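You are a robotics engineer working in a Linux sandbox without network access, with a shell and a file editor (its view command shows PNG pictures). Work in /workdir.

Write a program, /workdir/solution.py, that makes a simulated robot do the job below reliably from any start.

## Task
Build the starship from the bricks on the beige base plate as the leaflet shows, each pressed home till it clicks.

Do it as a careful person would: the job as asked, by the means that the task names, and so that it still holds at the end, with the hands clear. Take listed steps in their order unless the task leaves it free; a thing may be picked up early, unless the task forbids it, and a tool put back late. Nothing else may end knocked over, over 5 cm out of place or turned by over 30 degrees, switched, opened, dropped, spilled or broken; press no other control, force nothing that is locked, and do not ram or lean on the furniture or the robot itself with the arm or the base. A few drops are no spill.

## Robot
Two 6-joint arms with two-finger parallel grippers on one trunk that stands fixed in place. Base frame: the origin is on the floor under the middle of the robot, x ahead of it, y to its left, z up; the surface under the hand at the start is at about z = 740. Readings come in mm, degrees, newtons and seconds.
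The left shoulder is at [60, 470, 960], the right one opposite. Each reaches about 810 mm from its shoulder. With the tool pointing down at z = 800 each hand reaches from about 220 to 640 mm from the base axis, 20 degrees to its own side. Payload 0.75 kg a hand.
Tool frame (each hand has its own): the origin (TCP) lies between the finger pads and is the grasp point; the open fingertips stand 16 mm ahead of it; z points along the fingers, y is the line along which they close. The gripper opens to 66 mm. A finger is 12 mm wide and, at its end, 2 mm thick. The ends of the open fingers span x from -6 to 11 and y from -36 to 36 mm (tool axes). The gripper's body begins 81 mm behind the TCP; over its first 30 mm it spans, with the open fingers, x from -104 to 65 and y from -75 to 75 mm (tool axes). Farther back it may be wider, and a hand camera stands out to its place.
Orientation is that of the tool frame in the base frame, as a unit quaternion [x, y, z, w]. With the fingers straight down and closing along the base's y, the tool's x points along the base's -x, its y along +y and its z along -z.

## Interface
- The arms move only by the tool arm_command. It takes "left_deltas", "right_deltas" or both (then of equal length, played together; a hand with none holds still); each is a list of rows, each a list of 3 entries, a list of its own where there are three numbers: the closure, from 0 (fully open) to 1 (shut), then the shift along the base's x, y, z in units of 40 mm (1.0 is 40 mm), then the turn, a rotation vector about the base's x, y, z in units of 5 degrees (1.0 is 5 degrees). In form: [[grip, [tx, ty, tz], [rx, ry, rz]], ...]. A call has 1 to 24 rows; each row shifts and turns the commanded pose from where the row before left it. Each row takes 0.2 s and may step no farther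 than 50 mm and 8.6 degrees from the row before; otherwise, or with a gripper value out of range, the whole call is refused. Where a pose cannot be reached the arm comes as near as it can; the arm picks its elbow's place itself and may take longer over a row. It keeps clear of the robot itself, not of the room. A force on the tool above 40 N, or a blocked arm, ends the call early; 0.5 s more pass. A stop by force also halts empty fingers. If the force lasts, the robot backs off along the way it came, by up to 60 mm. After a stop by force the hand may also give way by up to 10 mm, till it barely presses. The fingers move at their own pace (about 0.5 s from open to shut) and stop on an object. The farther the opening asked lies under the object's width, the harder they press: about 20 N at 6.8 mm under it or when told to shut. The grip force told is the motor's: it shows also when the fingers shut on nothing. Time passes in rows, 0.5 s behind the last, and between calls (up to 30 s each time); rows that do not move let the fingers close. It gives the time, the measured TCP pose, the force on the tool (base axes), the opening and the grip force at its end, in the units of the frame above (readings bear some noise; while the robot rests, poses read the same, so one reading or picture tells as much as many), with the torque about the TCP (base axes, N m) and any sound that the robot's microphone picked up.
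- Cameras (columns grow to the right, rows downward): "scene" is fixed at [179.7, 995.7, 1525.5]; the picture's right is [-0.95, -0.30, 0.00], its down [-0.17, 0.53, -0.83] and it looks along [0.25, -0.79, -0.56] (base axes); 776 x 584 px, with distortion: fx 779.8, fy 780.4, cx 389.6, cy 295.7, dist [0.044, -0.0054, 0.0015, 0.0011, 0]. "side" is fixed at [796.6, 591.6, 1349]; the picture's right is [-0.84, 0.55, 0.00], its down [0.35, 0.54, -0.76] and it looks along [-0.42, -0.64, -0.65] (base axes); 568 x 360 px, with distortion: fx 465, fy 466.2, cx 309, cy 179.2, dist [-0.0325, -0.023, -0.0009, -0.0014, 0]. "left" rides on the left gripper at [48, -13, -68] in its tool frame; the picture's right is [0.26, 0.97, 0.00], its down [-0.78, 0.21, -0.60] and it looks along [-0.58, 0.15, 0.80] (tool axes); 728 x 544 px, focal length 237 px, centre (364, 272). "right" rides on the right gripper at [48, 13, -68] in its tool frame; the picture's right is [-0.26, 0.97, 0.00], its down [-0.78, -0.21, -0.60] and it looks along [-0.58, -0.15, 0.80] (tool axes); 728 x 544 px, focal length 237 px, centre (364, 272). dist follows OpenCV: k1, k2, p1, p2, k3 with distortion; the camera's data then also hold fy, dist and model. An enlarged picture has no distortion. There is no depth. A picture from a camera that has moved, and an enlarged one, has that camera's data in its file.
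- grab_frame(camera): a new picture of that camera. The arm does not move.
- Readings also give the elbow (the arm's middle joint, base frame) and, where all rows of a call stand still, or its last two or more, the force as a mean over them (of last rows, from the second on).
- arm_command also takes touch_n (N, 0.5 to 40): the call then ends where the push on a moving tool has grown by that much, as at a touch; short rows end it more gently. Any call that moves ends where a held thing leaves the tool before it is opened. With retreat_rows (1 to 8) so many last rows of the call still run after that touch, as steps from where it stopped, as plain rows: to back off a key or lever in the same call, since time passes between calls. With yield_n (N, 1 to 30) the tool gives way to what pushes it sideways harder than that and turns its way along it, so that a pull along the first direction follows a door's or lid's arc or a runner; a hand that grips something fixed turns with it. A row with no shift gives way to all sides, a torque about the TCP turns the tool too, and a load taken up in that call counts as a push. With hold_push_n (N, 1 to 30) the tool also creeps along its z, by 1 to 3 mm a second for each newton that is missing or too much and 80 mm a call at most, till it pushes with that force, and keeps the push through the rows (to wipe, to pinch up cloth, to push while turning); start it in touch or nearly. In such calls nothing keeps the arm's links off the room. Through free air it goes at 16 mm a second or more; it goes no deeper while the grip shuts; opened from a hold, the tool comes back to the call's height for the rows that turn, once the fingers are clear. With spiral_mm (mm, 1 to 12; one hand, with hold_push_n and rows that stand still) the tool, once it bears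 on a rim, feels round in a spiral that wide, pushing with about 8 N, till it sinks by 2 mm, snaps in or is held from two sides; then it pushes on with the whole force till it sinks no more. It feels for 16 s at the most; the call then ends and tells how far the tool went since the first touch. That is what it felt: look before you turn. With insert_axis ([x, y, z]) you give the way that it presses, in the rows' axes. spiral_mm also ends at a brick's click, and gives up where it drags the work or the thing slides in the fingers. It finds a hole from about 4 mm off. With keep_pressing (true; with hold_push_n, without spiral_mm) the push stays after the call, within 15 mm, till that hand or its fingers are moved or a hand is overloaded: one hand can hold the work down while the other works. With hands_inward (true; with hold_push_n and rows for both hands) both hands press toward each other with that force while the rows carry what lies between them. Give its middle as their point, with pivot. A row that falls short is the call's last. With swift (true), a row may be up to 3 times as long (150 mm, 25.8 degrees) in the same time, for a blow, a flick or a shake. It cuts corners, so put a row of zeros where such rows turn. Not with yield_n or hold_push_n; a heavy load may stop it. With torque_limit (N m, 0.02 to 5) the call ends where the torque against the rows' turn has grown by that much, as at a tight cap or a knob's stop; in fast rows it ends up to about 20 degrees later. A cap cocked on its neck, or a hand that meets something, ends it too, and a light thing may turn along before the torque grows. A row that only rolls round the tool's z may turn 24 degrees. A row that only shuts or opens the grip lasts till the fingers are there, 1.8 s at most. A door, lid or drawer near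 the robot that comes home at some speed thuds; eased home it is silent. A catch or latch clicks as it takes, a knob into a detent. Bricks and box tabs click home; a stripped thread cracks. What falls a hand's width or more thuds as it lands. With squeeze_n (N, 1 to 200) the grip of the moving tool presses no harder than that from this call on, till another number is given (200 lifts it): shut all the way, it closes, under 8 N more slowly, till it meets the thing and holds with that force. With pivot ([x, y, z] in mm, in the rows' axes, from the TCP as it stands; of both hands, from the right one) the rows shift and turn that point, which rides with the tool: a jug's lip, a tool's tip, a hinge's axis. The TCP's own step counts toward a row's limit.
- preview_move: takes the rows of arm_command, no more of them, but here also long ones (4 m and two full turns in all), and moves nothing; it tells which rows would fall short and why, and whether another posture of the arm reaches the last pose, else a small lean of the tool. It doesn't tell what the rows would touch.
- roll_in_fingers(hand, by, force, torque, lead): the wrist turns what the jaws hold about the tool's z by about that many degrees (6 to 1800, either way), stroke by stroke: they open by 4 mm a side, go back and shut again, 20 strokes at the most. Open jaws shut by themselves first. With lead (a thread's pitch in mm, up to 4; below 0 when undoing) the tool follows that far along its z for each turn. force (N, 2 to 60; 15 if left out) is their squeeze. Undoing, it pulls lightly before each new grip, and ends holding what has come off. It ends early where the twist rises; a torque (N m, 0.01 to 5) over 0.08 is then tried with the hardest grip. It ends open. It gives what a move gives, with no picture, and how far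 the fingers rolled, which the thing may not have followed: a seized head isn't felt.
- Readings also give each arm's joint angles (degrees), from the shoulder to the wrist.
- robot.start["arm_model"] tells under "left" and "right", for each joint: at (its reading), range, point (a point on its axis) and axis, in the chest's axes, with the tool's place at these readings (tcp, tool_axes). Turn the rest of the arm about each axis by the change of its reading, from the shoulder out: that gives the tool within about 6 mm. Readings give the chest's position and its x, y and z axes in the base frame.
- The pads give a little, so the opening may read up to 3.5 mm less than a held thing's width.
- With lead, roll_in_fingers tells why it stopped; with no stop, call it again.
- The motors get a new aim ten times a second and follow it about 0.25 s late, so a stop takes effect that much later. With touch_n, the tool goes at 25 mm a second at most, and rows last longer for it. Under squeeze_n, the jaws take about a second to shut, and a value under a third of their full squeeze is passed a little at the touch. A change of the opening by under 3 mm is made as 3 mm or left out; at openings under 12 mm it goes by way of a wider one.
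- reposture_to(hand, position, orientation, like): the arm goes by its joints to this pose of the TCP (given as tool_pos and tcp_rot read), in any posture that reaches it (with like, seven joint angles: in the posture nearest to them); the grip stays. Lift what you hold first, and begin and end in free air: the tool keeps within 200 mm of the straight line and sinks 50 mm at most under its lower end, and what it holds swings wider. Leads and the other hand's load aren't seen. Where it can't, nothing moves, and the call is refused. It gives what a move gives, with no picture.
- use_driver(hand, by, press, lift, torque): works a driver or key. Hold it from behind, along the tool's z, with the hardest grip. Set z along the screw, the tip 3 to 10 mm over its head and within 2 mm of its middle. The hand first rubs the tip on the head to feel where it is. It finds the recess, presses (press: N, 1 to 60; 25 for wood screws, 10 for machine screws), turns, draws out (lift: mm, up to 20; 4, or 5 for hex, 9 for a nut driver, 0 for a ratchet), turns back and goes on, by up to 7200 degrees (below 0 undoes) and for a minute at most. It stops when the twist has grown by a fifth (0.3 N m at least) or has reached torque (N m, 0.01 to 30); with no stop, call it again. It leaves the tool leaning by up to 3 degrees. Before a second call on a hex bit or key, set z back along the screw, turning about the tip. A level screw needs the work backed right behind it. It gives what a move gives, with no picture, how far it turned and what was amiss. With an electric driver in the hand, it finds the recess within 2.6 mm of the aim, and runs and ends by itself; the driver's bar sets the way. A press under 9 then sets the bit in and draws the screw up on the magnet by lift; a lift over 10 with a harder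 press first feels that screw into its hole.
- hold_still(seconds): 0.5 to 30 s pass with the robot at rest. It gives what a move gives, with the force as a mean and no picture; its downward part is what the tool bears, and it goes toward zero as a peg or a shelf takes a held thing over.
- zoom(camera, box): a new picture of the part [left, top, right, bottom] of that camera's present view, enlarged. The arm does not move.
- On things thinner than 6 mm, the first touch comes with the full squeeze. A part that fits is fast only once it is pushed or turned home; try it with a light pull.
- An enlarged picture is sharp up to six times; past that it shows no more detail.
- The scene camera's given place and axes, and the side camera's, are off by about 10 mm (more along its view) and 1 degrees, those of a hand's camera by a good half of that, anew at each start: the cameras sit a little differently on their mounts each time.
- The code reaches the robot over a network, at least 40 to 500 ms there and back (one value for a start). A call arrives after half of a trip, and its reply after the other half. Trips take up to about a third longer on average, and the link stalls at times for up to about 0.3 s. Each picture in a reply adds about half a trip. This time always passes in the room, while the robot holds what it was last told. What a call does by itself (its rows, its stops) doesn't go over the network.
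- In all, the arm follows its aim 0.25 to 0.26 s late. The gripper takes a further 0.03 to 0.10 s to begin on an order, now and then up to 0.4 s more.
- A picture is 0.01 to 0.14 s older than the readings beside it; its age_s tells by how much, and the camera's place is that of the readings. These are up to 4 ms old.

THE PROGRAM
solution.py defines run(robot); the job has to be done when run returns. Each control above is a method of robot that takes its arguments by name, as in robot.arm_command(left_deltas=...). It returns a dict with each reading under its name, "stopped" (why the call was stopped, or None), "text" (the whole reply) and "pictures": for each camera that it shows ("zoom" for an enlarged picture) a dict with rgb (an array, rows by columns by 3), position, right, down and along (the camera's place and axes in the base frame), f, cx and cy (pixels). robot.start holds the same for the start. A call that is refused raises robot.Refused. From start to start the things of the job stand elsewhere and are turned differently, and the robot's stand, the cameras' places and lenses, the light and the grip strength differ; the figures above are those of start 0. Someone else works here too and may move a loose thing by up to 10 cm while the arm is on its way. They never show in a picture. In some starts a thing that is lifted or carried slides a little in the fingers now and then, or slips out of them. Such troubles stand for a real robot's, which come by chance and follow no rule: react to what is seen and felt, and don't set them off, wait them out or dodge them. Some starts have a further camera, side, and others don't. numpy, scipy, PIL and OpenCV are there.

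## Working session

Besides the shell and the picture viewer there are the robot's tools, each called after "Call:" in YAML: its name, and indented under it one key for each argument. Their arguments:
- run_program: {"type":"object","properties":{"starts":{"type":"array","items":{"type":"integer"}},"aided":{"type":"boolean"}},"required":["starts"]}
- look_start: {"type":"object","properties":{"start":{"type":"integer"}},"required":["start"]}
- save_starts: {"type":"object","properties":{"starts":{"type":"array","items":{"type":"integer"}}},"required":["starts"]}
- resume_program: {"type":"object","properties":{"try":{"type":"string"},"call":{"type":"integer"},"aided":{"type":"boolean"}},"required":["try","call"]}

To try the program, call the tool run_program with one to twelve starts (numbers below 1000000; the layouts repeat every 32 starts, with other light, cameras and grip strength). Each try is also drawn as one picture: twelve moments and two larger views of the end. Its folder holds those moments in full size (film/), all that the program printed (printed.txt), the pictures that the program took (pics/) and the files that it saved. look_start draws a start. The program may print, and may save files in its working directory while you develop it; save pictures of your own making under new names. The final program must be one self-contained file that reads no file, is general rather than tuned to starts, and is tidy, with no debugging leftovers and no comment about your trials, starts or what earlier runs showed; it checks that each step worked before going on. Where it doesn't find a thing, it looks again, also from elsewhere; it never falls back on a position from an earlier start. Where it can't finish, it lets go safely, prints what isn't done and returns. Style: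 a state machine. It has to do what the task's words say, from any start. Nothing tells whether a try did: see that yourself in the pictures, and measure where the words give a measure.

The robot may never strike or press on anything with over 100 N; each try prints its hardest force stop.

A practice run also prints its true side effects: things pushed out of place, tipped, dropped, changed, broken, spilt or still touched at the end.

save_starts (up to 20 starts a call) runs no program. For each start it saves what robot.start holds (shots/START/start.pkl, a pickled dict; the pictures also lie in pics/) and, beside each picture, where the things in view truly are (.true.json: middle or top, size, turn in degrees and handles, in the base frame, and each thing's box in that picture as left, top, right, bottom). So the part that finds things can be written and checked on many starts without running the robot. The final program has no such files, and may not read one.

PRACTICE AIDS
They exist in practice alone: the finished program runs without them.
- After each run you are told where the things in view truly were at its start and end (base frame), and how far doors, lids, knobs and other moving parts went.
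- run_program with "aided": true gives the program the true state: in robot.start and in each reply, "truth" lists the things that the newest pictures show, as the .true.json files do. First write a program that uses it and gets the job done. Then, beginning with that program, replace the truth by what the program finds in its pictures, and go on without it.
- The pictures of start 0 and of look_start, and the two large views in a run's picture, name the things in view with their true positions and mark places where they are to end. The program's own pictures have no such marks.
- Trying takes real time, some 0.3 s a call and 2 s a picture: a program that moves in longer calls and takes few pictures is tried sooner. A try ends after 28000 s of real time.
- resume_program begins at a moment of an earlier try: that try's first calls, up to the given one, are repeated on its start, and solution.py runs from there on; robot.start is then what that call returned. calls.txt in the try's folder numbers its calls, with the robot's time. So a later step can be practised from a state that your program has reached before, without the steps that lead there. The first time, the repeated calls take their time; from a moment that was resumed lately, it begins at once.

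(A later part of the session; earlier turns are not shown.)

```bash
cd /workdir; cat src/a_base.py src/d_arm.py
```

```text
import functools
import itertools
from collections import Counter
from dataclasses import dataclass, field

import cv2
import numpy as np
from scipy.optimize import least_squares
from scipy.spatial import ConvexHull
from scipy.spatial.transform import Rotation

# ---------------------------------------------------------------------------
# Poses (4 x 4 matrices, mm) and angles (degrees)
# ---------------------------------------------------------------------------

X, Y, Z = np.eye(3)


def unit(v):
    v = np.asarray(v, float)
    return v / np.maximum(np.linalg.norm(v, axis=-1, keepdims=True), 1e-9)


def dot(a, b):
    return (a * b).sum(-1)


def turn(vector):
    """Rotation matrix of a rotation vector in degrees."""
    return cv2.Rodrigues(np.radians(np.asarray(vector, float)))[0]


def turn_of(rotation):
    """Rotation vector, in degrees, of a rotation matrix."""
    return Rotation.from_matrix(rotation).as_rotvec(degrees=True)


def pose(rotation=None, place=(0, 0, 0)):
    result = np.eye(4)
    if rotation is not None:
        result[:3, :3] = rotation
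    result[:3, 3] = place
    return result


def inverse(p):
    return pose(p[:3, :3].T, -p[:3, :3].T @ p[:3, 3])


def apply(p, points):
    return np.asarray(points, float) @ p[:3, :3].T + p[:3, 3]


def nudged(p, step):
    """The pose shifted by step[:3] and turned about its own origin by step[3:], in the outer axes."""
    return pose(turn(step[3:]) @ p[:3, :3], p[:3, 3] + step[:3])


def shifted(p, shift):
    return pose(p[:3, :3], p[:3, 3] + shift)


def difference(a, b):
    """The step that nudges pose b onto pose a."""
    return np.r_[a[:3, 3] - b[:3, 3], turn_of(a[:3, :3] @ b[:3, :3].T)]


def heading_of(v):
    return np.degrees(np.arctan2(v[1], v[0]))


def angle_between(a, b):
    return np.degrees(np.arccos(np.clip(unit(a) @ unit(b), -1, 1)))


def wrap(angle):
    return (angle + 180) % 360 - 180


def turn_onto(a, b):
    """The smallest rotation that takes direction a to direction b."""
    axis = np.cross(a, b)
    if np.linalg.norm(axis) < 1e-9:
        axis = np.cross(a, X if abs(unit(a)[0]) < 0.9 else Y)
    return turn(unit(axis) * angle_between(a, b))


def tool_rotation(heading, tilt=0.0):
    """Fingers down and tilted toward the heading, closing across it."""
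    return turn(Z * heading) @ turn(-Y * tilt) @ np.diag([-1.0, 1.0, -1.0])


# ---------------------------------------------------------------------------
# The arms
# ---------------------------------------------------------------------------

FULL_OPENING = 66.0
TIP = 16.0                  # the fingers end this far ahead of the TCP
TIP_X = (-2.17, 7.82)       # and span this part of the tool's x
TIP_CORNERS = np.array([[x, 0, TIP] for x in TIP_X])
TIPS = TIP_CORNERS.mean(0)
MAX_STRETCH = 590.0         # from shoulder to wrist
STIFFNESS = np.array([1.6, 4.6, 4.0, 0.6, 1.5, 0.5])        # of each joint, N m a degree
JITTER = np.array([0.09, 0.17, 0.22, 0.13, 0.22, 0.2])      # degrees by which a joint that moves misses
DRIFT = np.array([0.03, 0.02, 0.1, 0.07, 0.15, 0.1])        # and by which one that should stand moves


def finger_corners(opening, side, length=38.0):
    """The wedge at the end of one finger, in the tool frame: four corners at the tip, then four farther back."""
    return np.array([(x, side * (opening / 2 + y), TIP - back)
                     for back in (0.0, length)
                     for x in (TIP_X[0] - 0.358 * back, TIP_X[1] + 0.195 * back)
                     for y in (0.099 * back, 1.61 + 0.45 * back)])


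def finger_outline(opening, side):
    """A finger with those of its edges that the hand camera sees."""
    corners = finger_corners(opening, side)
    finger = Solid(corners)
    finger.rows = []
    for a, b, part in ((0, 2, 1.0), (2, 3, 1.0), (0, 4, 1.0), (3, 7, 1.0), (2, 6, 0.6)):
        finger.add_line(corners[a], corners[a] + part * (corners[b] - corners[a]), X, X)
    finger.gather()
    return finger


def hand_points():
    """Points on the underside of the shut hand, in the tool frame, and which way each moves as it opens."""
    rows = []
    for side, back in itertools.product((-1, 1), (0, 2, 4, 6.5, 9, 12, 16, 21, 27, 34, 42, 52, 65, 80)):
        corners = finger_corners(0.0, side, back)[4:]
        rows += [(*point, side) for point in np.linspace(corners[:2], corners[2:], 5).reshape(-1, 3)]
    body = itertools.product(np.linspace(-104, 65, 7), np.linspace(-75, 75, 7), [-81])
    camera = itertools.product([66], np.linspace(-38, 38, 7), [-55])
    spur = itertools.product([-135], np.linspace(-30, 30, 5), [-100, -140])
    rows += [(*point, 0) for point in (*body, *camera, *spur)]
    return np.array(rows)[:, :3], np.array(rows)[:, 3]


HAND, HAND_OPENS = hand_points()
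HAND_MARGINS = np.where(HAND[:, 2] > -30, 0.9, 8.0)           # the room that each point needs below it
BULGES = np.array([(x, side * y, z) for side in (-1, 1)       # the robot keeps these points of the hand
                   for x, y, z in ((16, 5, 13), (2, 43, -45), (24, 41, -78), (-135, 30, -100))])
TRUNK_EDGE = np.array([208.0, 832.0])                         # ahead of or above this edge (x, z) of its body


def excess(value, free, limit):
    """A cost that is 0 up to 'free', grows to 1 at the limit, and is endless beyond it."""
    share = np.maximum((value - free) / (limit - free), 0)
    return np.where(share > 1, np.inf, share ** 2)


class Dropped(Exception):
    """The fingers have lost what they held."""


class Chain:
    """The kinematics of one arm."""
    MOVING = [0, 1, 3, 4, 5, 6]

    def __init__(self, start, side):
        model, chest = start["arm_model"][side], pose(np.transpose(start["chest axes"]), start["chest position"])
        self.rest, self.range = (np.array(model[key])[self.MOVING] for key in ("at", "range"))
        self.points = apply(chest, model["point"])[self.MOVING]
        self.axes = unit(np.array(model["axis"])[self.MOVING] @ chest[:3, :3].T)
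        self.home = chest @ pose(Rotation.from_matrix(np.transpose(model["tool_axes"])).as_matrix(), model["tcp"])
        self.shoulder = self.points[1]
        self.wrist = apply(inverse(self.home), self.points[4])
        self.upper, self.fore = np.linalg.norm(self.points[[2, 4]] - self.points[[1, 2]], axis=1)
        self.home_bends = self.bends(self.home)[0]
        self.senses = np.sign([self.bends(self.tool(self.rest + step))[0] - self.home_bends for step in np.eye(6)]).diagonal()

    def forward(self, joints):
        """The tool's pose, and its step (mm, degrees) for a degree of each joint."""
        moved, axes, points = np.eye(4), [], []
        for axis, point, angle in zip(self.axes, self.points, joints - self.rest):
            axes.append(moved[:3, :3] @ axis)
            points.append(apply(moved, point))
            rotation = turn(axis * angle)
            moved = moved @ pose(rotation, point - rotation @ point)
        tool = moved @ self.home
        return tool, np.c_[np.radians(np.cross(axes, tool[:3, 3] - points)), axes].T

    def tool(self, joints):
        return self.forward(joints)[0]

    def solve(self, target, seed=None):
        """Joint angles for a pose of the tool."""
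        joints = self.joints_of(self.bends(target)[0]) if seed is None else np.array(seed, float)
        for _ in range(30):
            tool, rates = self.forward(joints)
            error = difference(target, tool)
            if np.abs(error).max() < 1e-3:
                break
            step = np.linalg.solve(rates.T @ rates + 1e-4 * np.eye(6), rates.T @ error)
            joints += step * min(1.0, 15 / np.abs(step).max())
        return joints

    def joints_of(self, bends):
        return self.rest + self.senses * (bends - self.home_bends)

    def bends(self, tools):
        """For poses of the tool: the six angles of the arm's posture, and the distance from shoulder to wrist."""
        reach = tools[..., :3, :3] @ self.wrist + tools[..., :3, 3] - self.shoulder
        stretch, out, left = np.linalg.norm(reach, axis=-1), unit(reach), unit(np.cross(Z, reach))
        at_shoulder, at_wrist = (np.arccos(((a * a + stretch ** 2 - b * b) / (2 * a * stretch)).clip(-1, 0.99))
                                 for a, b in ((self.upper, self.fore), (self.fore, self.upper)))
        forearm = np.cos(at_wrist)[..., None] * out - np.sin(at_wrist)[..., None] * np.cross(out, left)
        hinge = unit(np.cross(forearm, tools[..., :3, 2]))
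        angles = (np.arctan2(out[..., 1], out[..., 0]), np.arcsin(out[..., 2]) + at_shoulder, at_shoulder + at_wrist,
                  np.arctan2(dot(hinge, np.cross(forearm, left)), dot(hinge, left)),
                  np.arccos(dot(forearm, tools[..., :3, 2]).clip(-1, 1)),
                  np.arctan2(dot(hinge, tools[..., :3, 0]), dot(hinge, tools[..., :3, 1])))
        return np.degrees(np.stack(angles, -1)), stretch

    def strain(self, tools):
        """For poses of the tool: how awkward each is for the arm; endless where it is out of reach."""
        angles, stretch = self.bends(tools)
        twist, bend, roll = np.abs(np.moveaxis(angles[..., 3:], -1, 0))
        beyond = (np.abs(self.joints_of(angles) - self.range.mean(1)) - np.ptp(self.range, axis=1) / 2).max(-1)
        gap = (tools[..., [0, 2], :3] @ BULGES.T + (tools[..., [0, 2], 3] - TRUNK_EDGE)[..., None]).max(-2).min(-1)
        return (2.5 * excess(stretch, 550, MAX_STRETCH) + 4 * excess(-stretch, -330, -190) + 4 * excess(beyond, -20, -6)
                + 4 * excess(twist, 25, 105) + 4 * excess(-bend, -35, -15) + 3 * excess(roll, 30, 150)
                + 5 * excess(-gap, -40, -16))

    def bearing(self, point):
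        return heading_of(point[:2] - self.shoulder[:2])


class Slack:
    """How far each joint trails its aim: a sag, and a band of friction to either side of it."""
    PRIOR = np.array([[0, -1.1, -0.6, 0, 0, 0], [0.1, 0.85, 0.35, 0.15, 0.2, 0.15]]).T

    def __init__(self):
        self.state = self.PRIOR.copy()
        self.spread = np.array([np.diag([s * s, 0.1 * s * s]) for s in self.state[:, 1]])

    def lead(self, directions):
        return self.state[:, 0] + self.state[:, 1] * directions

    def learn(self, directions, trail, travel):
        """Takes in how far the joints trail after they were asked to go in these directions."""
        self.spread[:, 0, 0] += self.PRIOR[:, 1] ** 2 * min(0.002 + 0.003 * travel, 0.2)
        for k in np.flatnonzero(directions):
            row = np.array([1.0, directions[k]])
            gain = self.spread[k] @ row / (row @ self.spread[k] @ row + JITTER[k] ** 2)
            self.state[k] += gain * np.clip(trail[k] - row @ self.state[k], -0.7, 0.7)
            self.spread[k] -= np.outer(gain, row @ self.spread[k])
        self.state[:, 1] = self.state[:, 1].clip(0.3 * self.PRIOR[:, 1], 2 * self.PRIOR[:, 1])


def camera_pose(data):
    axes = np.transpose([data["right"], data["down"], data["along"]])
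    return pose(Rotation.from_matrix(axes).as_matrix(), data["position"])


class Arm:
    """One arm with its hand and camera. Poses are true ones: the readings, corrected by the calibration."""

    def __init__(self, robot, side, sounds):
        self.robot, self.side, self.sounds = robot, side, sounds
        self.sign = 1 if side == "left" else -1
        self.chain, self.slack = Chain(robot.start, side), Slack()
        self.offsets, self.grip, self.loaded = np.zeros(6), 0.0, False
        self.note(robot.start)
        self.aim, self.aim_guessed = self.joints.copy(), False
        lens = robot.start["pictures"][side]
        self.told_mount = inverse(self.chain.tool(self.joints)) @ camera_pose(lens)
        self.mount = self.told_mount.copy()
        self.lens = Picture(lens["rgb"], lens["f"], (lens["cx"], lens["cy"]), None)

    def note(self, reply):
        """Takes over the readings of a reply."""
        self.reply = reply
        joints = np.array(self.reading("joint angles"))[Chain.MOVING]
        tool, rates = self.chain.forward(joints)
        told = pose(Rotation.from_quat(self.reading("tcp_rot")).as_matrix(), self.reading("tool_pos"))
        self.joints = joints + np.linalg.solve(rates.T @ rates + np.eye(6), rates.T @ difference(told, tool))
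        self.opening = self.reading("grip_width")
        self.sounds.update({sound: str(reply.get("heard")).count(sound) for sound in ("click", "pop")})

    def reading(self, name):
        return self.reply[f"{self.side}_{name}"]

    @property
    def tool(self):
        return self.chain.tool(self.joints + self.offsets)

    def joints_for(self, target, seed=None):
        return self.chain.solve(target, None if seed is None else seed + self.offsets) - self.offsets

    def set_opening(self, opening):
        self.grip = float(np.clip(1 - opening / FULL_OPENING, 0, 1))

    def send(self, steps, **options):
        """Plays steps (mm, degrees) as rows. Tells whether all of them ran."""
        rows = [[self.grip, (step[:3] / 40).tolist(), (step[3:] / 5).tolist()] for step in np.array(steps, float)]
        for first in range(0, len(rows), 24):
            self.note(self.robot.arm_command(**{f"{self.side}_deltas": rows[first:first + 24]}, **options))
            cut_short = self.reply["stopped"] or "out of reach" in self.reply["text"]
            if cut_short:
                self.aim, self.aim_guessed = self.joints + self.slack.lead(0), True
            if self.loaded and self.opening < 5:
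                self.loaded = False
                raise Dropped
            if cut_short:
                return False
        return True

    def play(self, aims, pause=0, **options):
        """Leads the joints' aims through these angles, one row each."""
        tools = [self.chain.tool(aim) for aim in (self.aim, *aims)]
        steps = []
        for a, b in zip(tools, tools[1:]):
            step = difference(b, a)
            count = int(max(np.linalg.norm(step[:3]) / 48, np.linalg.norm(step[3:]) / 8.4)) + 1
            steps += [step / count] * count
        self.aim = aims[-1]
        return self.send(steps + [np.zeros(6)] * pause, **options)

    def follow(self, path, learn=True, pause=2, **options):
        """Takes the joints along a path, with each aim leading by its joint's slack."""
        start = self.joints
        directions = np.sign(np.diff([start, *path], axis=0).round(2))
        done = self.play(path + self.slack.lead(directions), pause, **options)
        if done and learn:
            self.slack.learn(directions[-1], self.aim - self.joints, np.abs(self.joints - start)[1:5].sum())
        return done

    def glide(self, target, **options):
        return self.glide_through([target], **options)

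    def glide_through(self, targets, stride=20.0, **options):
        """Goes straight from one target to the next."""
        path = [self.joints]
        for start, target in zip([self.tool, *targets], targets):
            step = difference(target, start)
            count = int(max(np.linalg.norm(step[:3]) / stride, np.linalg.norm(step[3:]) / 6)) + 1
            for k in range(1, count + 1):
                path.append(self.joints_for(nudged(start, step * k / count), path[-1]))
        return self.follow(np.array(path[1:]), **options)

    def travel(self, target, ceiling, load=(), clearance=20.0):
        """Goes to the target up and over what lies between; ceiling gives the height of that at some places."""
        if self.aim_guessed:
            self.glide(shifted(self.tool, Z * max(ceiling(self.tool[None, :3, 3])[0] + 50 - self.tool[2, 3], 5)), learn=False)
            self.swing(shifted(self.tool, Z * 5))
        start, last = self.tool, self.joints_for(target)
        step = difference(target, start)
        count = int(max(np.linalg.norm(step[:3]) / (28 if self.loaded else 40), np.abs(last - self.joints).max() / 7)) + 2
        points, path = np.vstack([HAND, *load]), []
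        heights = np.linspace(*(apply(end, TIPS)[2] for end in (start, target)), count + 1)
        for joints, height in zip(np.linspace(self.joints, last, count + 1), heights):
            tool = self.chain.tool(joints + self.offsets)
            at = apply(tool, points)
            lift = max(height - apply(tool, TIPS)[2], (ceiling(at) + clearance - at[:, 2]).max())
            path.append(self.joints_for(shifted(tool, Z * lift), joints))
        return self.follow(np.array([path[0], *path, path[-1], last]))

    def rates_at(self, point):
        """The step of a point of the tool (given in the tool frame) for a degree of each joint."""
        tool, rates = self.chain.forward(self.joints + self.offsets)
        rates[:3] += np.radians(np.cross(rates[3:].T, tool[:3, :3] @ point)).T
        return rates

    def miss(self, target, point):
        """The step that is left for that point to the target."""
        return difference(target @ pose(None, point), self.tool @ pose(None, point))

    def trim(self, target, point, tolerances, **options):
        """One small correction, by those joints whose move gains more than their jitter costs."""
        rates, error = self.rates_at(point) / np.c_[tolerances], self.miss(target, point) / tolerances
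        best = np.inf, None
        for chosen in itertools.product((False, True), repeat=6):
            used = rates * chosen
            change = np.linalg.solve(used.T @ used + 0.05 * np.eye(6), used.T @ error)
            cost = np.square(error - used @ change).sum() + np.square(rates * np.where(chosen, JITTER, DRIFT)).sum()
            if any(chosen) and cost < best[0]:
                best = cost, change
        return self.follow(np.array([self.joints + best[1]]), pause=1, **options)

    def settle(self, target, point, tolerances, rounds=8, **options):
        """Corrects the pose till the point is within the tolerances (mm and degrees, base axes)."""
        for _ in range(rounds):
            if np.linalg.norm(self.miss(target, point) / tolerances) < 1:
                return True
            if not self.trim(target, point, tolerances, **options):
                break
        return np.linalg.norm(self.miss(target, point) / tolerances) < 1

    def loading(self, force, point):
        """By how much the aims have to lead for a point of the tool to bear down with that force (N)."""
        return -force * np.degrees(self.rates_at(point)[2]) / 1000 / STIFFNESS

    def push(self, force, point, rows=1, pause=2):
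        """Bears down with the point on what it touches."""
        aim = self.joints + self.slack.lead(0) + self.loading(force, point)
        return self.play(np.linspace(self.aim, aim, rows + 1)[1:], pause)

    def slide(self, point, shift):
        """Moves a point that rests on something a few mm sideways. The shoulder's turn and the wrist do that in
        short steps, while friction holds the weight of the arm; after each step the point is set down again."""
        change, down = np.zeros(6), np.sign(self.loading(1, point)) * (0, 1, 0, 0, 0, 0)
        change[[0, 4]] = np.linalg.solve(self.rates_at(point)[:2, [0, 4]], shift[:2])
        count, aims = int(np.linalg.norm(shift) / 1.8) + 1, []
        for share in np.arange(1, count + 1) / count:
            aim = self.joints + share * change + self.slack.lead(np.sign(change))
            aims += [aim - 0.25 * down] * 3 + [aim + down * self.slack.state[:, 1] + self.loading(1.5, point)] * 2
        return self.play(np.array(aims), 1)

    def turn_about(self, point, turns):
        """Turns about the point through these rotation vectors, bearing down as before."""
        start, aims = self.chain.tool(self.aim) @ pose(None, point), [self.aim]
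        for vector in turns:
            aims.append(self.chain.solve(nudged(start, np.r_[0, 0, 0, vector]) @ pose(None, -point), aims[-1]))
        return self.play(np.array(aims[1:]))

    def wiggle(self, point, swing, rest=0):
        """Turns to and fro about the point by a rotation vector, and ends turned by another."""
        return self.turn_about(point, np.outer((0.6, 1, 0, -1, -0.6, 0.2, 0, 0), swing) + rest)

    def swing(self, target):
        """Goes to the target by the joints, through free air."""
        joints = self.joints_for(target)
        aim = joints + self.slack.lead(np.sign(joints - self.joints))
        self.slack.learn(np.zeros(6), None, np.abs(joints - self.joints)[1:5].sum())
        tool = self.chain.tool(aim)
        try:
            self.note(self.robot.reposture_to(
                hand=self.side, position=tool[:3, 3].tolist(),
                orientation=Rotation.from_matrix(tool[:3, :3]).as_quat().tolist(), like=np.insert(aim, 2, 0.0).tolist()))
            self.aim, self.aim_guessed = aim, False
        except self.robot.Refused:
            self.glide(target)

    def move_fingers(self, opening, **options):
        self.set_opening(opening)
        return self.send([np.zeros(6)] * 2, **options)

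    def look(self, points):
        """An enlarged picture of the part of the hand camera's view that holds the points."""
        self.lens.camera = self.tool @ self.mount
        size = self.lens.size
        pixels = self.lens.project(points).clip(0, size)
        part = np.clip((np.ptp(pixels, axis=0) / size).max(), 1 / 6, 1)
        corner = np.clip((pixels.min(0) + pixels.max(0) - part * size) / 2, 0, size * (1 - part))
        return self.zoom([*corner, *(corner + part * size)])

    def zoom(self, box):
        reply = self.robot.zoom(camera=self.side, box=[int(b) for b in box])
        data = reply["pictures"]["zoom"]
        self.note({**self.reply, "heard": None, **reply})
        picture = Picture(brightened(data["rgb"]), data["f"], (data["cx"] - 0.5, data["cy"] - 0.5), self.tool @ self.mount)
        return picture.without([apply(self.tool, finger_corners(self.opening, side, 65.0)) for side in (-1, 1)], 0.5)

    def fingers(self, margin=0.5):
        """The fingers, as things that block the view."""
        return [(Solid(finger_corners(self.opening, side, 45.0), spacing=99), self.tool, margin) for side in (-1, 1)]

    def calibrate_camera(self):
        """Finds the camera's true place on the hand from a picture of the fingers. Tells whether it did."""
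        self.move_fingers(48.0)
        picture = self.look(apply(self.tool, box_corners((-15, -42, -8), (25, 42, 30))))
        picture = Picture(picture.rgb, picture.focal, picture.centre, self.told_mount)
        parts = [(finger_outline(self.opening, side), np.eye(4)) for side in (-1, 1)]
        points, tangents, weights, _, _ = visible_edges(picture, parts, np.eye(4))
        near_tip = points[:, 2] > 0
        maps, guesses = EdgeMaps(picture, 5, 150), []
        middle, sight = np.array([3.0, 0, 10]), unit([3.0, 0, 10] - picture.eye)
        for depth in np.arange(-21, 22, 3.0):
            score, shift = maps.best_shift(points[near_tip] + depth * sight, tangents[near_tip], weights[near_tip])
            sideways = picture.camera[:3, :2] @ shift / picture.scale_at(middle + depth * sight)
            guesses.append((score, pose(None, depth * sight + sideways)))
        guesses.sort(key=lambda guess: -guess[0])
        fit = max((fit_pose(picture, parts, guess, [8] * 3 + [0.6] * 3, [2.5, 2, 1.5, 1, 0.7, 0.5, 0.4],
                            prior=np.eye(4)) for _, guess in guesses[:4]), key=lambda fit: fit.score)
        if fit.share > 0.7:
            self.mount = inverse(fit.pose) @ self.told_mount
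        return fit.share > 0.7
```

```bash
cd /workdir; cat src/g_plan.py
```

```text
# ---------------------------------------------------------------------------
# Choosing grips, and places to put a brick down. All choices are rated by costs.
# ---------------------------------------------------------------------------

TILTS = np.arange(-35, 51, 5)               # of the hand as it takes a brick
DROP_TILTS = np.arange(-45, 66, 5)          # and as it lets one go; the steepest need a small fall
GRIP_HEIGHT = 3.8           # of the fingertips above the bottom of a brick that is to be pressed on
RELEASE_OPENING, TAMP_OPENING = 24.0, 6.4
SET_DOWN, FLIP, TOUCHING, HOPELESS = 7.0, 14.0, 20.0, 100.0
LEAN = np.array([9.0, 7.0])         # the roll and pitch with which a brick comes down on one corner
CORNERS = np.array([(1, 1), (1, -1), (-1, 1), (-1, -1)])


def pivot_of(shape, corner):
    """The point of a brick's underside about which it leans toward a corner."""
    return np.r_[corner * (shape.high[:2] - 3), -HEIGHT / 2]


def leaning(shape, corner, share=1.0):
    """The pose of a brick that leans toward a corner, in the frame of the upright one."""
    rotation, pivot = turn(share * np.r_[LEAN * corner[::-1] * (-1, 1), 0]), pivot_of(shape, corner)
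    return pose(rotation, pivot - rotation @ pivot)


def tips_pose(tilt):
    """The tool at heading 0, with the lowest corner of its tips at z = 0 and the pads' hold over the origin."""
    rotation = tool_rotation(0, tilt)
    tips = TIP_CORNERS @ rotation.T
    return pose(rotation, [0.09 * tilt - tips[:, 0].mean(), 0, -tips[:, 2].min()])


TIPS_POSES = np.array([tips_pose(tilt) for tilt in TILTS])


def tilt_cost(tools):
    tilt = np.degrees(np.arccos((-tools[..., 2, 2]).clip(-1, 1)))
    return 0.04 * tilt + 0.0013 * tilt ** 2


def likeness(tools, tool):
    """From 1 for poses that are turned like the tool to 0 for quite different ones."""
    return np.exp(4 * (dot(tools[:, :3, :3], tool[:3, :3]).sum(1) - 3))


def yawed(angles):
    return np.array([pose(turn(Z * angle)) for angle in angles])


def closing_axes(shape, down):
    """The axes along which a resting brick can be taken, each with its cost."""
    if shape.form == "round" and abs(down[2]) > 0.9:
        return [(turn(Z * angle) @ Y, 0.0) for angle in range(0, 180, 15)]
    if shape.form == "round":
        return [(unit(np.cross(down, Z)), 0.0), (Z, 2.0)]
    axes = [(Y, 0.0), (Z, 2.0)] + [(X, float(shape.length > 2))] * (shape.form == "box")
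    return [(axis, cost) for axis, cost in axes if abs(axis @ down) < 0.1]


@functools.lru_cache(64)
def grips_on(shape, down):
    """Ways to take a resting brick: the tool's pose in the brick's frame once it is held, the same while
    the open fingers come down (they may stand askew, and then turn the brick), the opening and a cost."""
    down, rows = np.array(down), []
    for (axis, cost), sign in itertools.product(closing_axes(shape, down), (1, -1)):
        frame = np.c_[np.cross(down, sign * axis), sign * axis, -down]
        low, high = (shape.extremes @ frame).min(0), (shape.extremes @ frame).max(0)
        middle = (np.r_[shape.studs.mean(0), 0] if axis is Z else shape.middle) @ frame
        base = pose(frame, frame @ (middle[0], (low[1] + high[1]) / 2, low[2]))
        heights = (2.2, GRIP_HEIGHT) if high[2] - low[2] < 13 else ((high[2] - low[2]) / 2 - 3.5,)
        offsets = [d for d in (0, 2, -2, 4.5, -4.5, 9, -9) if abs(d) < (high[0] - low[0]) / 2 - 3.5]
        twists = (0,) if shape.form == "round" or high[1] - low[1] > 20 else (0, 15, -15, 30, -30, 45, -45)
        for height, offset, twist in itertools.product(heights, offsets, twists):
            held, askew = (base @ pose(turn(Z * angle), (offset, 0, height)) @ TIPS_POSES for angle in (0, twist))
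            opening = (high[1] - low[1]) / np.cos(np.radians(twist)) + 10 * np.tan(np.radians(abs(twist))) + 9
            extra = cost + 0.15 * abs(offset) + 0.14 * abs(twist) + 0.004 * twist ** 2 + (height < 3)
            rows.append((held, askew, np.full(len(TILTS), opening), np.full(len(TILTS), extra)))
    return [np.concatenate(column) for column in zip(*rows)]


def flips_left(shape, downs):
    """How many times a brick that rests this way has to be turned over till it stands upright."""
    x, y, z = np.moveaxis(downs, -1, 0)
    if shape.form == "slope":
        return np.select([z < -0.9, x < -0.9, (x > 0.3) & (np.abs(y) < 0.5)], [0, 1, 1.9], 2.2)
    return np.select([z < -0.9, z < 0.5], [0, 1 + 0.1 * (shape.length - 2) * np.abs(x)], 2)


def tipping(brick, grips):
    """For grips (rotations) and each of the DROP_TILTS: the flips that are left once the brick is let go,
    and the cost of putting it down like that."""
    tools = np.array([tool_rotation(0, tilt) for tilt in range(DROP_TILTS[0] - 10, DROP_TILTS[-1] + 11, 5)])
    downs = np.einsum("gij,tj->gti", grips, -tools[:, 2])
    rested = roll_out(brick.shape, downs)
    flips = flips_left(brick.shape, rested)
    risk = np.lib.stride_tricks.sliding_window_view(flips, 5, axis=1) @ [0.15, 0.25, 0.2, 0.25, 0.15]
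    tumble = 0.1 * np.maximum(np.degrees(np.arccos(dot(downs, rested).clip(-1, 1))) - 3, 0) + tilt_cost(tools)
    steep = 0.3 * np.abs(DROP_TILTS - DROP_TILTS.clip(TILTS[0], TILTS[-1]))
    return flips[:, 2:-2], (SET_DOWN + 4 * brick.moves + tumble[:, 2:-2] + steep
                            + FLIP * (1 + 0.2 * brick.moves) * np.maximum(risk, flips[:, 2:-2]))


def bearing_points(shape):
    """Where the fingertips can press on a brick's top, the middle first, and the normal of the surface there."""
    middle, reach = -2.7 * (shape.name == "2x2 slope"), 4.7 * (shape.length - 2)
    planes = shape.outer[shape.outer[:, 2] > 0.05]
    for x in dict.fromkeys((middle, middle - reach, middle + reach)):
        heights = -(planes[:, 3] + planes[:, 0] * x) / planes[:, 2]
        yield np.r_[x, 0, heights.min()], planes[heights.argmin(), :3]


def with_room(costs, relief, tools, openings, keep):
    """The costs with what the hand's want of room adds; all but the best few are dropped."""
    chosen = np.argsort(costs)[:keep]
    chosen = chosen[costs[chosen] < HOPELESS]
    result = np.full(len(costs), np.inf)
    if len(chosen):
        result[chosen] = costs[chosen] + relief.costs(tools[chosen], np.broadcast_to(openings, len(costs))[chosen])
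    return result


@dataclass
class Plan:
    """How a brick is taken, and for which part (None if it is only in the way)."""
    arm: Arm
    brick: Brick
    part: Part
    held: np.ndarray
    askew: np.ndarray
    opening: float
    cost: float
    cramped: bool


class Planner:
    def __init__(self, scene, arms):
        self.scene, self.arms = scene, arms
        self.failed = []        # tool poses at which the part that is due hasn't gone on

    def plate_cost(self, plate):
        """How awkward the parts that are still to come are to reach with the plate at this pose."""
        cells = np.array([plate @ shifted(part.cell, Z * (GRIP_HEIGHT - HEIGHT / 2))
                          for part in LEAFLET if part not in self.scene.built])
        tools = cells[:, None] @ (yawed((0, 180))[:, None] @ TIPS_POSES[TILTS <= 45]).reshape(-1, 4, 4)
        costs = np.min([arm.chain.strain(tools) for arm in self.arms], axis=0) + 3 * tilt_cost(tools)
        return (costs.min(1).clip(max=TOUCHING) ** 2).mean() ** 0.5

    def lay_out(self):
        """The best of the plate's four turns, and a pose close to that where the arms reach all parts well."""
        start, options = levelled(self.scene.plate), []
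        relief = Relief(self.scene.ground, start[:3, 3], self.scene.solids())
        rim = PLATE.points[~PLATE.detail] * (1.05, 1.05, 0)
        shifts = [np.zeros(3)] + [turn(Z * direction) @ X * length for direction in range(0, 360, 45) for length in (12, 24)]
        for shift, yaw in itertools.product(shifts, (0, 8, -8, 15, -15)):
            moved = nudged(start, np.r_[shift, 0, 0, yaw])
            in_the_way = np.abs(relief.gaps(apply(moved, rim), relief.heights) - PLATE_THICKNESS).max() > 2
            effort = 0.04 * np.linalg.norm(shift) + 0.06 * abs(yaw) + (0.7 + 3 * in_the_way) * bool(yaw or shift.any())
            options += [(self.plate_cost(moved @ quarter) + effort, start @ quarter, moved @ quarter)
                        for quarter in yawed((0, 90, 180, 270))]
        return min(options, key=lambda option: option[0])[1:]

    def leanings(self, arm, grips, part, cell):
        """For each corner and grip, the tool's pose with the brick leaning on that corner, and its cost.
        The low corner has to be at the far end from a part that the brick abuts."""
        leans = np.array([shifted(leaning(part.shape, corner), Z) for corner in CORNERS])
        tools = levelled(self.scene.plate) @ cell @ leans[:, None] @ grips
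        blocked = CORNERS @ (self.scene.away_from_neighbour(part) @ cell[:3, :2]) < -0.5
        return tools, np.where(blocked[:, None], np.inf, arm.chain.strain(tools) + 0.5 * tilt_cost(tools))

    def low_corners(self, arm, held, part, cell):
        """The corners on which the held brick can come down, the best first."""
        tools, costs = (column[:, 0] for column in self.leanings(arm, inverse(held)[None], part, cell))
        costs = costs + self.scene.relief(tools[0, :3, 3]).costs(tools, arm.opening + 1.5)
        return [CORNERS[k] for k in np.argsort(costs) if costs[k] <= costs.min() + 4]

    def placing(self, arm, grips, part):
        """For each grip, the cost of pressing the part on with it, and the brick's pose on the plate."""
        shape, plate = part.shape, levelled(self.scene.plate)
        tips = grips[:, :3] @ np.c_[TIP_CORNERS, np.ones(2)].T
        tilt = np.degrees(np.arctan2(-grips[:, 2, 0], -grips[:, 2, 2]))
        hold = tips.mean(2) + 0.09 * tilt[:, None] * np.cross(Z, grips[:, :3, 1]) - shape.middle
        quality = (np.square(tips[:, 2].min(1) + HEIGHT / 2 - GRIP_HEIGHT) + 0.15 * dot(hold[:, :2], hold[:, :2])
                   + np.square(grips[:, 2, 1] / 0.05) + np.square(grips[:, 0, 1] / 0.05) * (shape.symmetry < 4)
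                   + 0.5 * np.maximum(-8 - tilt, 0))
        cells = part.cell @ yawed(range(0, 360, 360 // shape.symmetry))
        tools = (plate @ cells[:, None] @ grips).reshape(-1, 4, 4)
        leaned = np.concatenate([self.leanings(arm, grips, part, cell)[1].min(0) for cell in cells])
        costs = (np.tile(quality, len(cells)) + arm.chain.strain(tools) + 3 * tilt_cost(tools) + 0.4 * leaned
                 + sum(4 * likeness(tools, failed) for failed in self.failed))
        costs = with_room(costs, self.scene.relief(tools[0, :3, 3]), tools, RELEASE_OPENING, 500).reshape(len(cells), -1)
        return costs.min(0), cells[costs.argmin(0)]

    def tampings(self, arm, part, cell, others):
        """Ways to press with the fingertips on a part, and then on those of the others that lie bare: the tool's
        pose on the plate, the point of the tool that bears, and the forces."""
        plate, own, rest = levelled(self.scene.plate), [], []
        relief = Relief(self.scene.ground, plate[:3, 3], [(part.shape, plate @ cell), *self.scene.solids()])
        others = sorted(others, key=lambda other: np.linalg.norm(other.cell[:3, 3] - cell[:3, 3]))
        for shape, where in [(part.shape, cell)] + [(other.shape, other.cell) for other in others]:
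            yaws = yawed(range(0, 360, 90 if shape.symmetry == 4 else 180))
            turns = (yaws[:, None] @ TIPS_POSES[np.abs(TILTS) >= 10]).reshape(-1, 4, 4)
            for place, normal in bearing_points(shape):
                points = TIP_CORNERS[(normal @ turns[:, :3, :3] @ TIP_CORNERS.T).argmin(1)]
                turns[:, :3, 3] = place - np.einsum("nij,nj->ni", turns[:, :3, :3], points)
                tools = shifted(plate, Z * 2) @ where @ turns
                costs = (arm.chain.strain(tools) + tilt_cost(tools) + relief.costs(tools, TAMP_OPENING)
                         - 3 * likeness(tools, arm.tool))
                k = costs.argmin()
                if where is cell or costs[k] < TOUCHING:
                    (own if where is cell else rest).append((where @ turns[k], points[k]))
        return ([(*own[0], (24, 33))] + [(*way, (33, 46)) for way in own[1:] + own[:1]]
                + [(*way, (24,)) for way in rest[:6]])

    def picking(self, brick, part, at_hand=None):
        """The best way to take a brick: to press it on at once, or to put it down in a better attitude."""
        shape = brick.shape
        held, askew, openings, extra = grips_on(shape, tuple(nearest_down(shape, -brick.pose[2, :3]).round(6)))
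        tools, relief = brick.pose @ askew, self.scene.relief(brick.pose[:3, 3], brick)
        distinct, index = np.unique(held.round(4), axis=0, return_inverse=True)
        rotations, which = np.unique(distinct[:, :3, :3], axis=0, return_inverse=True)
        set_down = tipping(brick, rotations)[1].min(1)[which.ravel()]
        extra = extra + sum(8 * likeness(tools, failed) for failed in brick.failed)
        if at_hand is not None:
            extra = extra + 2 * np.minimum(3 - dot(tools[:, :3, :3], at_hand.tool[:3, :3]).sum(1), 0.3) ** 0.5
        plans = []
        for arm in self.arms:
            after = set_down
            if part is not None:
                after = np.minimum(set_down + self.least_placing(part), self.placing(arm, distinct, part)[0])
            costs = extra + after[index.ravel()] + arm.chain.strain(tools) + tilt_cost(tools) + (at_hand not in (None, arm))
            with_hand = with_room(costs, relief, tools, openings, 1200)
            k = with_hand.argmin()
            plans.append(Plan(arm, brick, part, held[k], askew[k], openings[k], with_hand[k],
                              with_hand[k] > costs[k] + TOUCHING))
        return min(plans, key=lambda plan: plan.cost)

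    def good_grips(self, part):
        """For each arm, the best few grips with which it can press a part on, and their costs."""
        grips = np.unique(grips_on(part.shape, (0, 0, -1))[0].round(4), axis=0)
        for arm in self.arms:
            costs = self.placing(arm, grips, part)[0]
            order = np.argsort(costs)
            best = order[np.unique(grips[order, :3, :3].round(2), axis=0, return_index=True)[1]]
            best = best[costs[best] < min(costs.min() + 6, HOPELESS)]
            if len(best):
                yield arm, grips[best], costs[best]

    def least_placing(self, part):
        return min([costs.min() for _, _, costs in self.good_grips(part)], default=HOPELESS / 2)

    def outlook(self, part, places, yaws):
        """The cost of taking an upright brick from these places, at these yaws, and pressing it on."""
        result = np.full((len(places), len(yaws)), HOPELESS / 2)
        for arm, grips, costs in self.good_grips(part):
            tools = np.tile(yawed(yaws)[:, None] @ grips, (len(places), 1, 1, 1, 1))
            tools[..., :3, 3] += places[:, None, None] + Z * HEIGHT / 2
            result = np.minimum(result, (costs + arm.chain.strain(tools) + tilt_cost(tools)).min(2))
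        return result

    def setting_down(self, arm, brick, held, part):
        """The best way to put down a brick that sits in the hand like this: its cost and the tool's pose."""
        shape, yaws = brick.shape, np.arange(0, 360, 15)
        places, room = self.scene.free_spots()
        costs = (0.15 * np.maximum(shape.high[0] + 28 - room, 0) + 1000 * (room < shape.high[0] + 8)
                 + 0.004 * np.linalg.norm(places - arm.tool[:3, 3], axis=1) + 1.5 * (places[:, 2] < BOARD_Z)
                 + 0.006 * np.abs(places[:, 1]) + 1000 * (np.linalg.norm(places - arm.chain.shoulder, axis=1) > 720))
        chosen = np.argsort(costs)[:200]
        places, costs = places[chosen], costs[chosen]
        flips, tip_costs = (column[0] for column in tipping(brick, inverse(held)[None, :3, :3]))
        outlook = np.zeros((len(places), len(yaws))) if part is None else self.outlook(part, places, yaws)
        tools, totals = [], []
        for k in np.argsort(tip_costs)[:5]:
            level = pose(tool_rotation(0, DROP_TILTS[k]))
            bottom = apply(level @ held, shape.extremes)[:, 2].min()
            lowest = min(bottom, (apply(level, HAND)[:, 2] - 1.2 * HAND_MARGINS).min())
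            tool = np.tile(yawed(yaws) @ shifted(level, -np.r_[(level @ held)[:2, 3], lowest]), (len(places), 1, 1, 1))
            tool[..., :3, 3] += places[:, None]
            rotation = (level @ held)[:3, :3]
            yaw = heading_of((turn_onto(rotation[:, 2], Z) @ rotation)[:, 0])
            later = outlook.min(1, keepdims=True) if flips[k] else np.roll(outlook, -round(yaw / 15), axis=1)
            tools.append(tool.reshape(-1, 4, 4))
            totals.append((costs[:, None] + later + arm.chain.strain(tool)).ravel() + tip_costs[k] + 0.15 * (bottom - lowest))
        tools = np.concatenate(tools)
        totals = np.concatenate(totals) + sum(4 * likeness(tools, failed) for failed in brick.failed)
        best = np.argsort(totals)[:30]
        totals = [totals[k] + self.scene.relief(tools[k, :3, 3]).costs(tools[k, None], arm.opening + 12)[0] for k in best]
        return min(totals), tools[best[np.argmin(totals)]]
```

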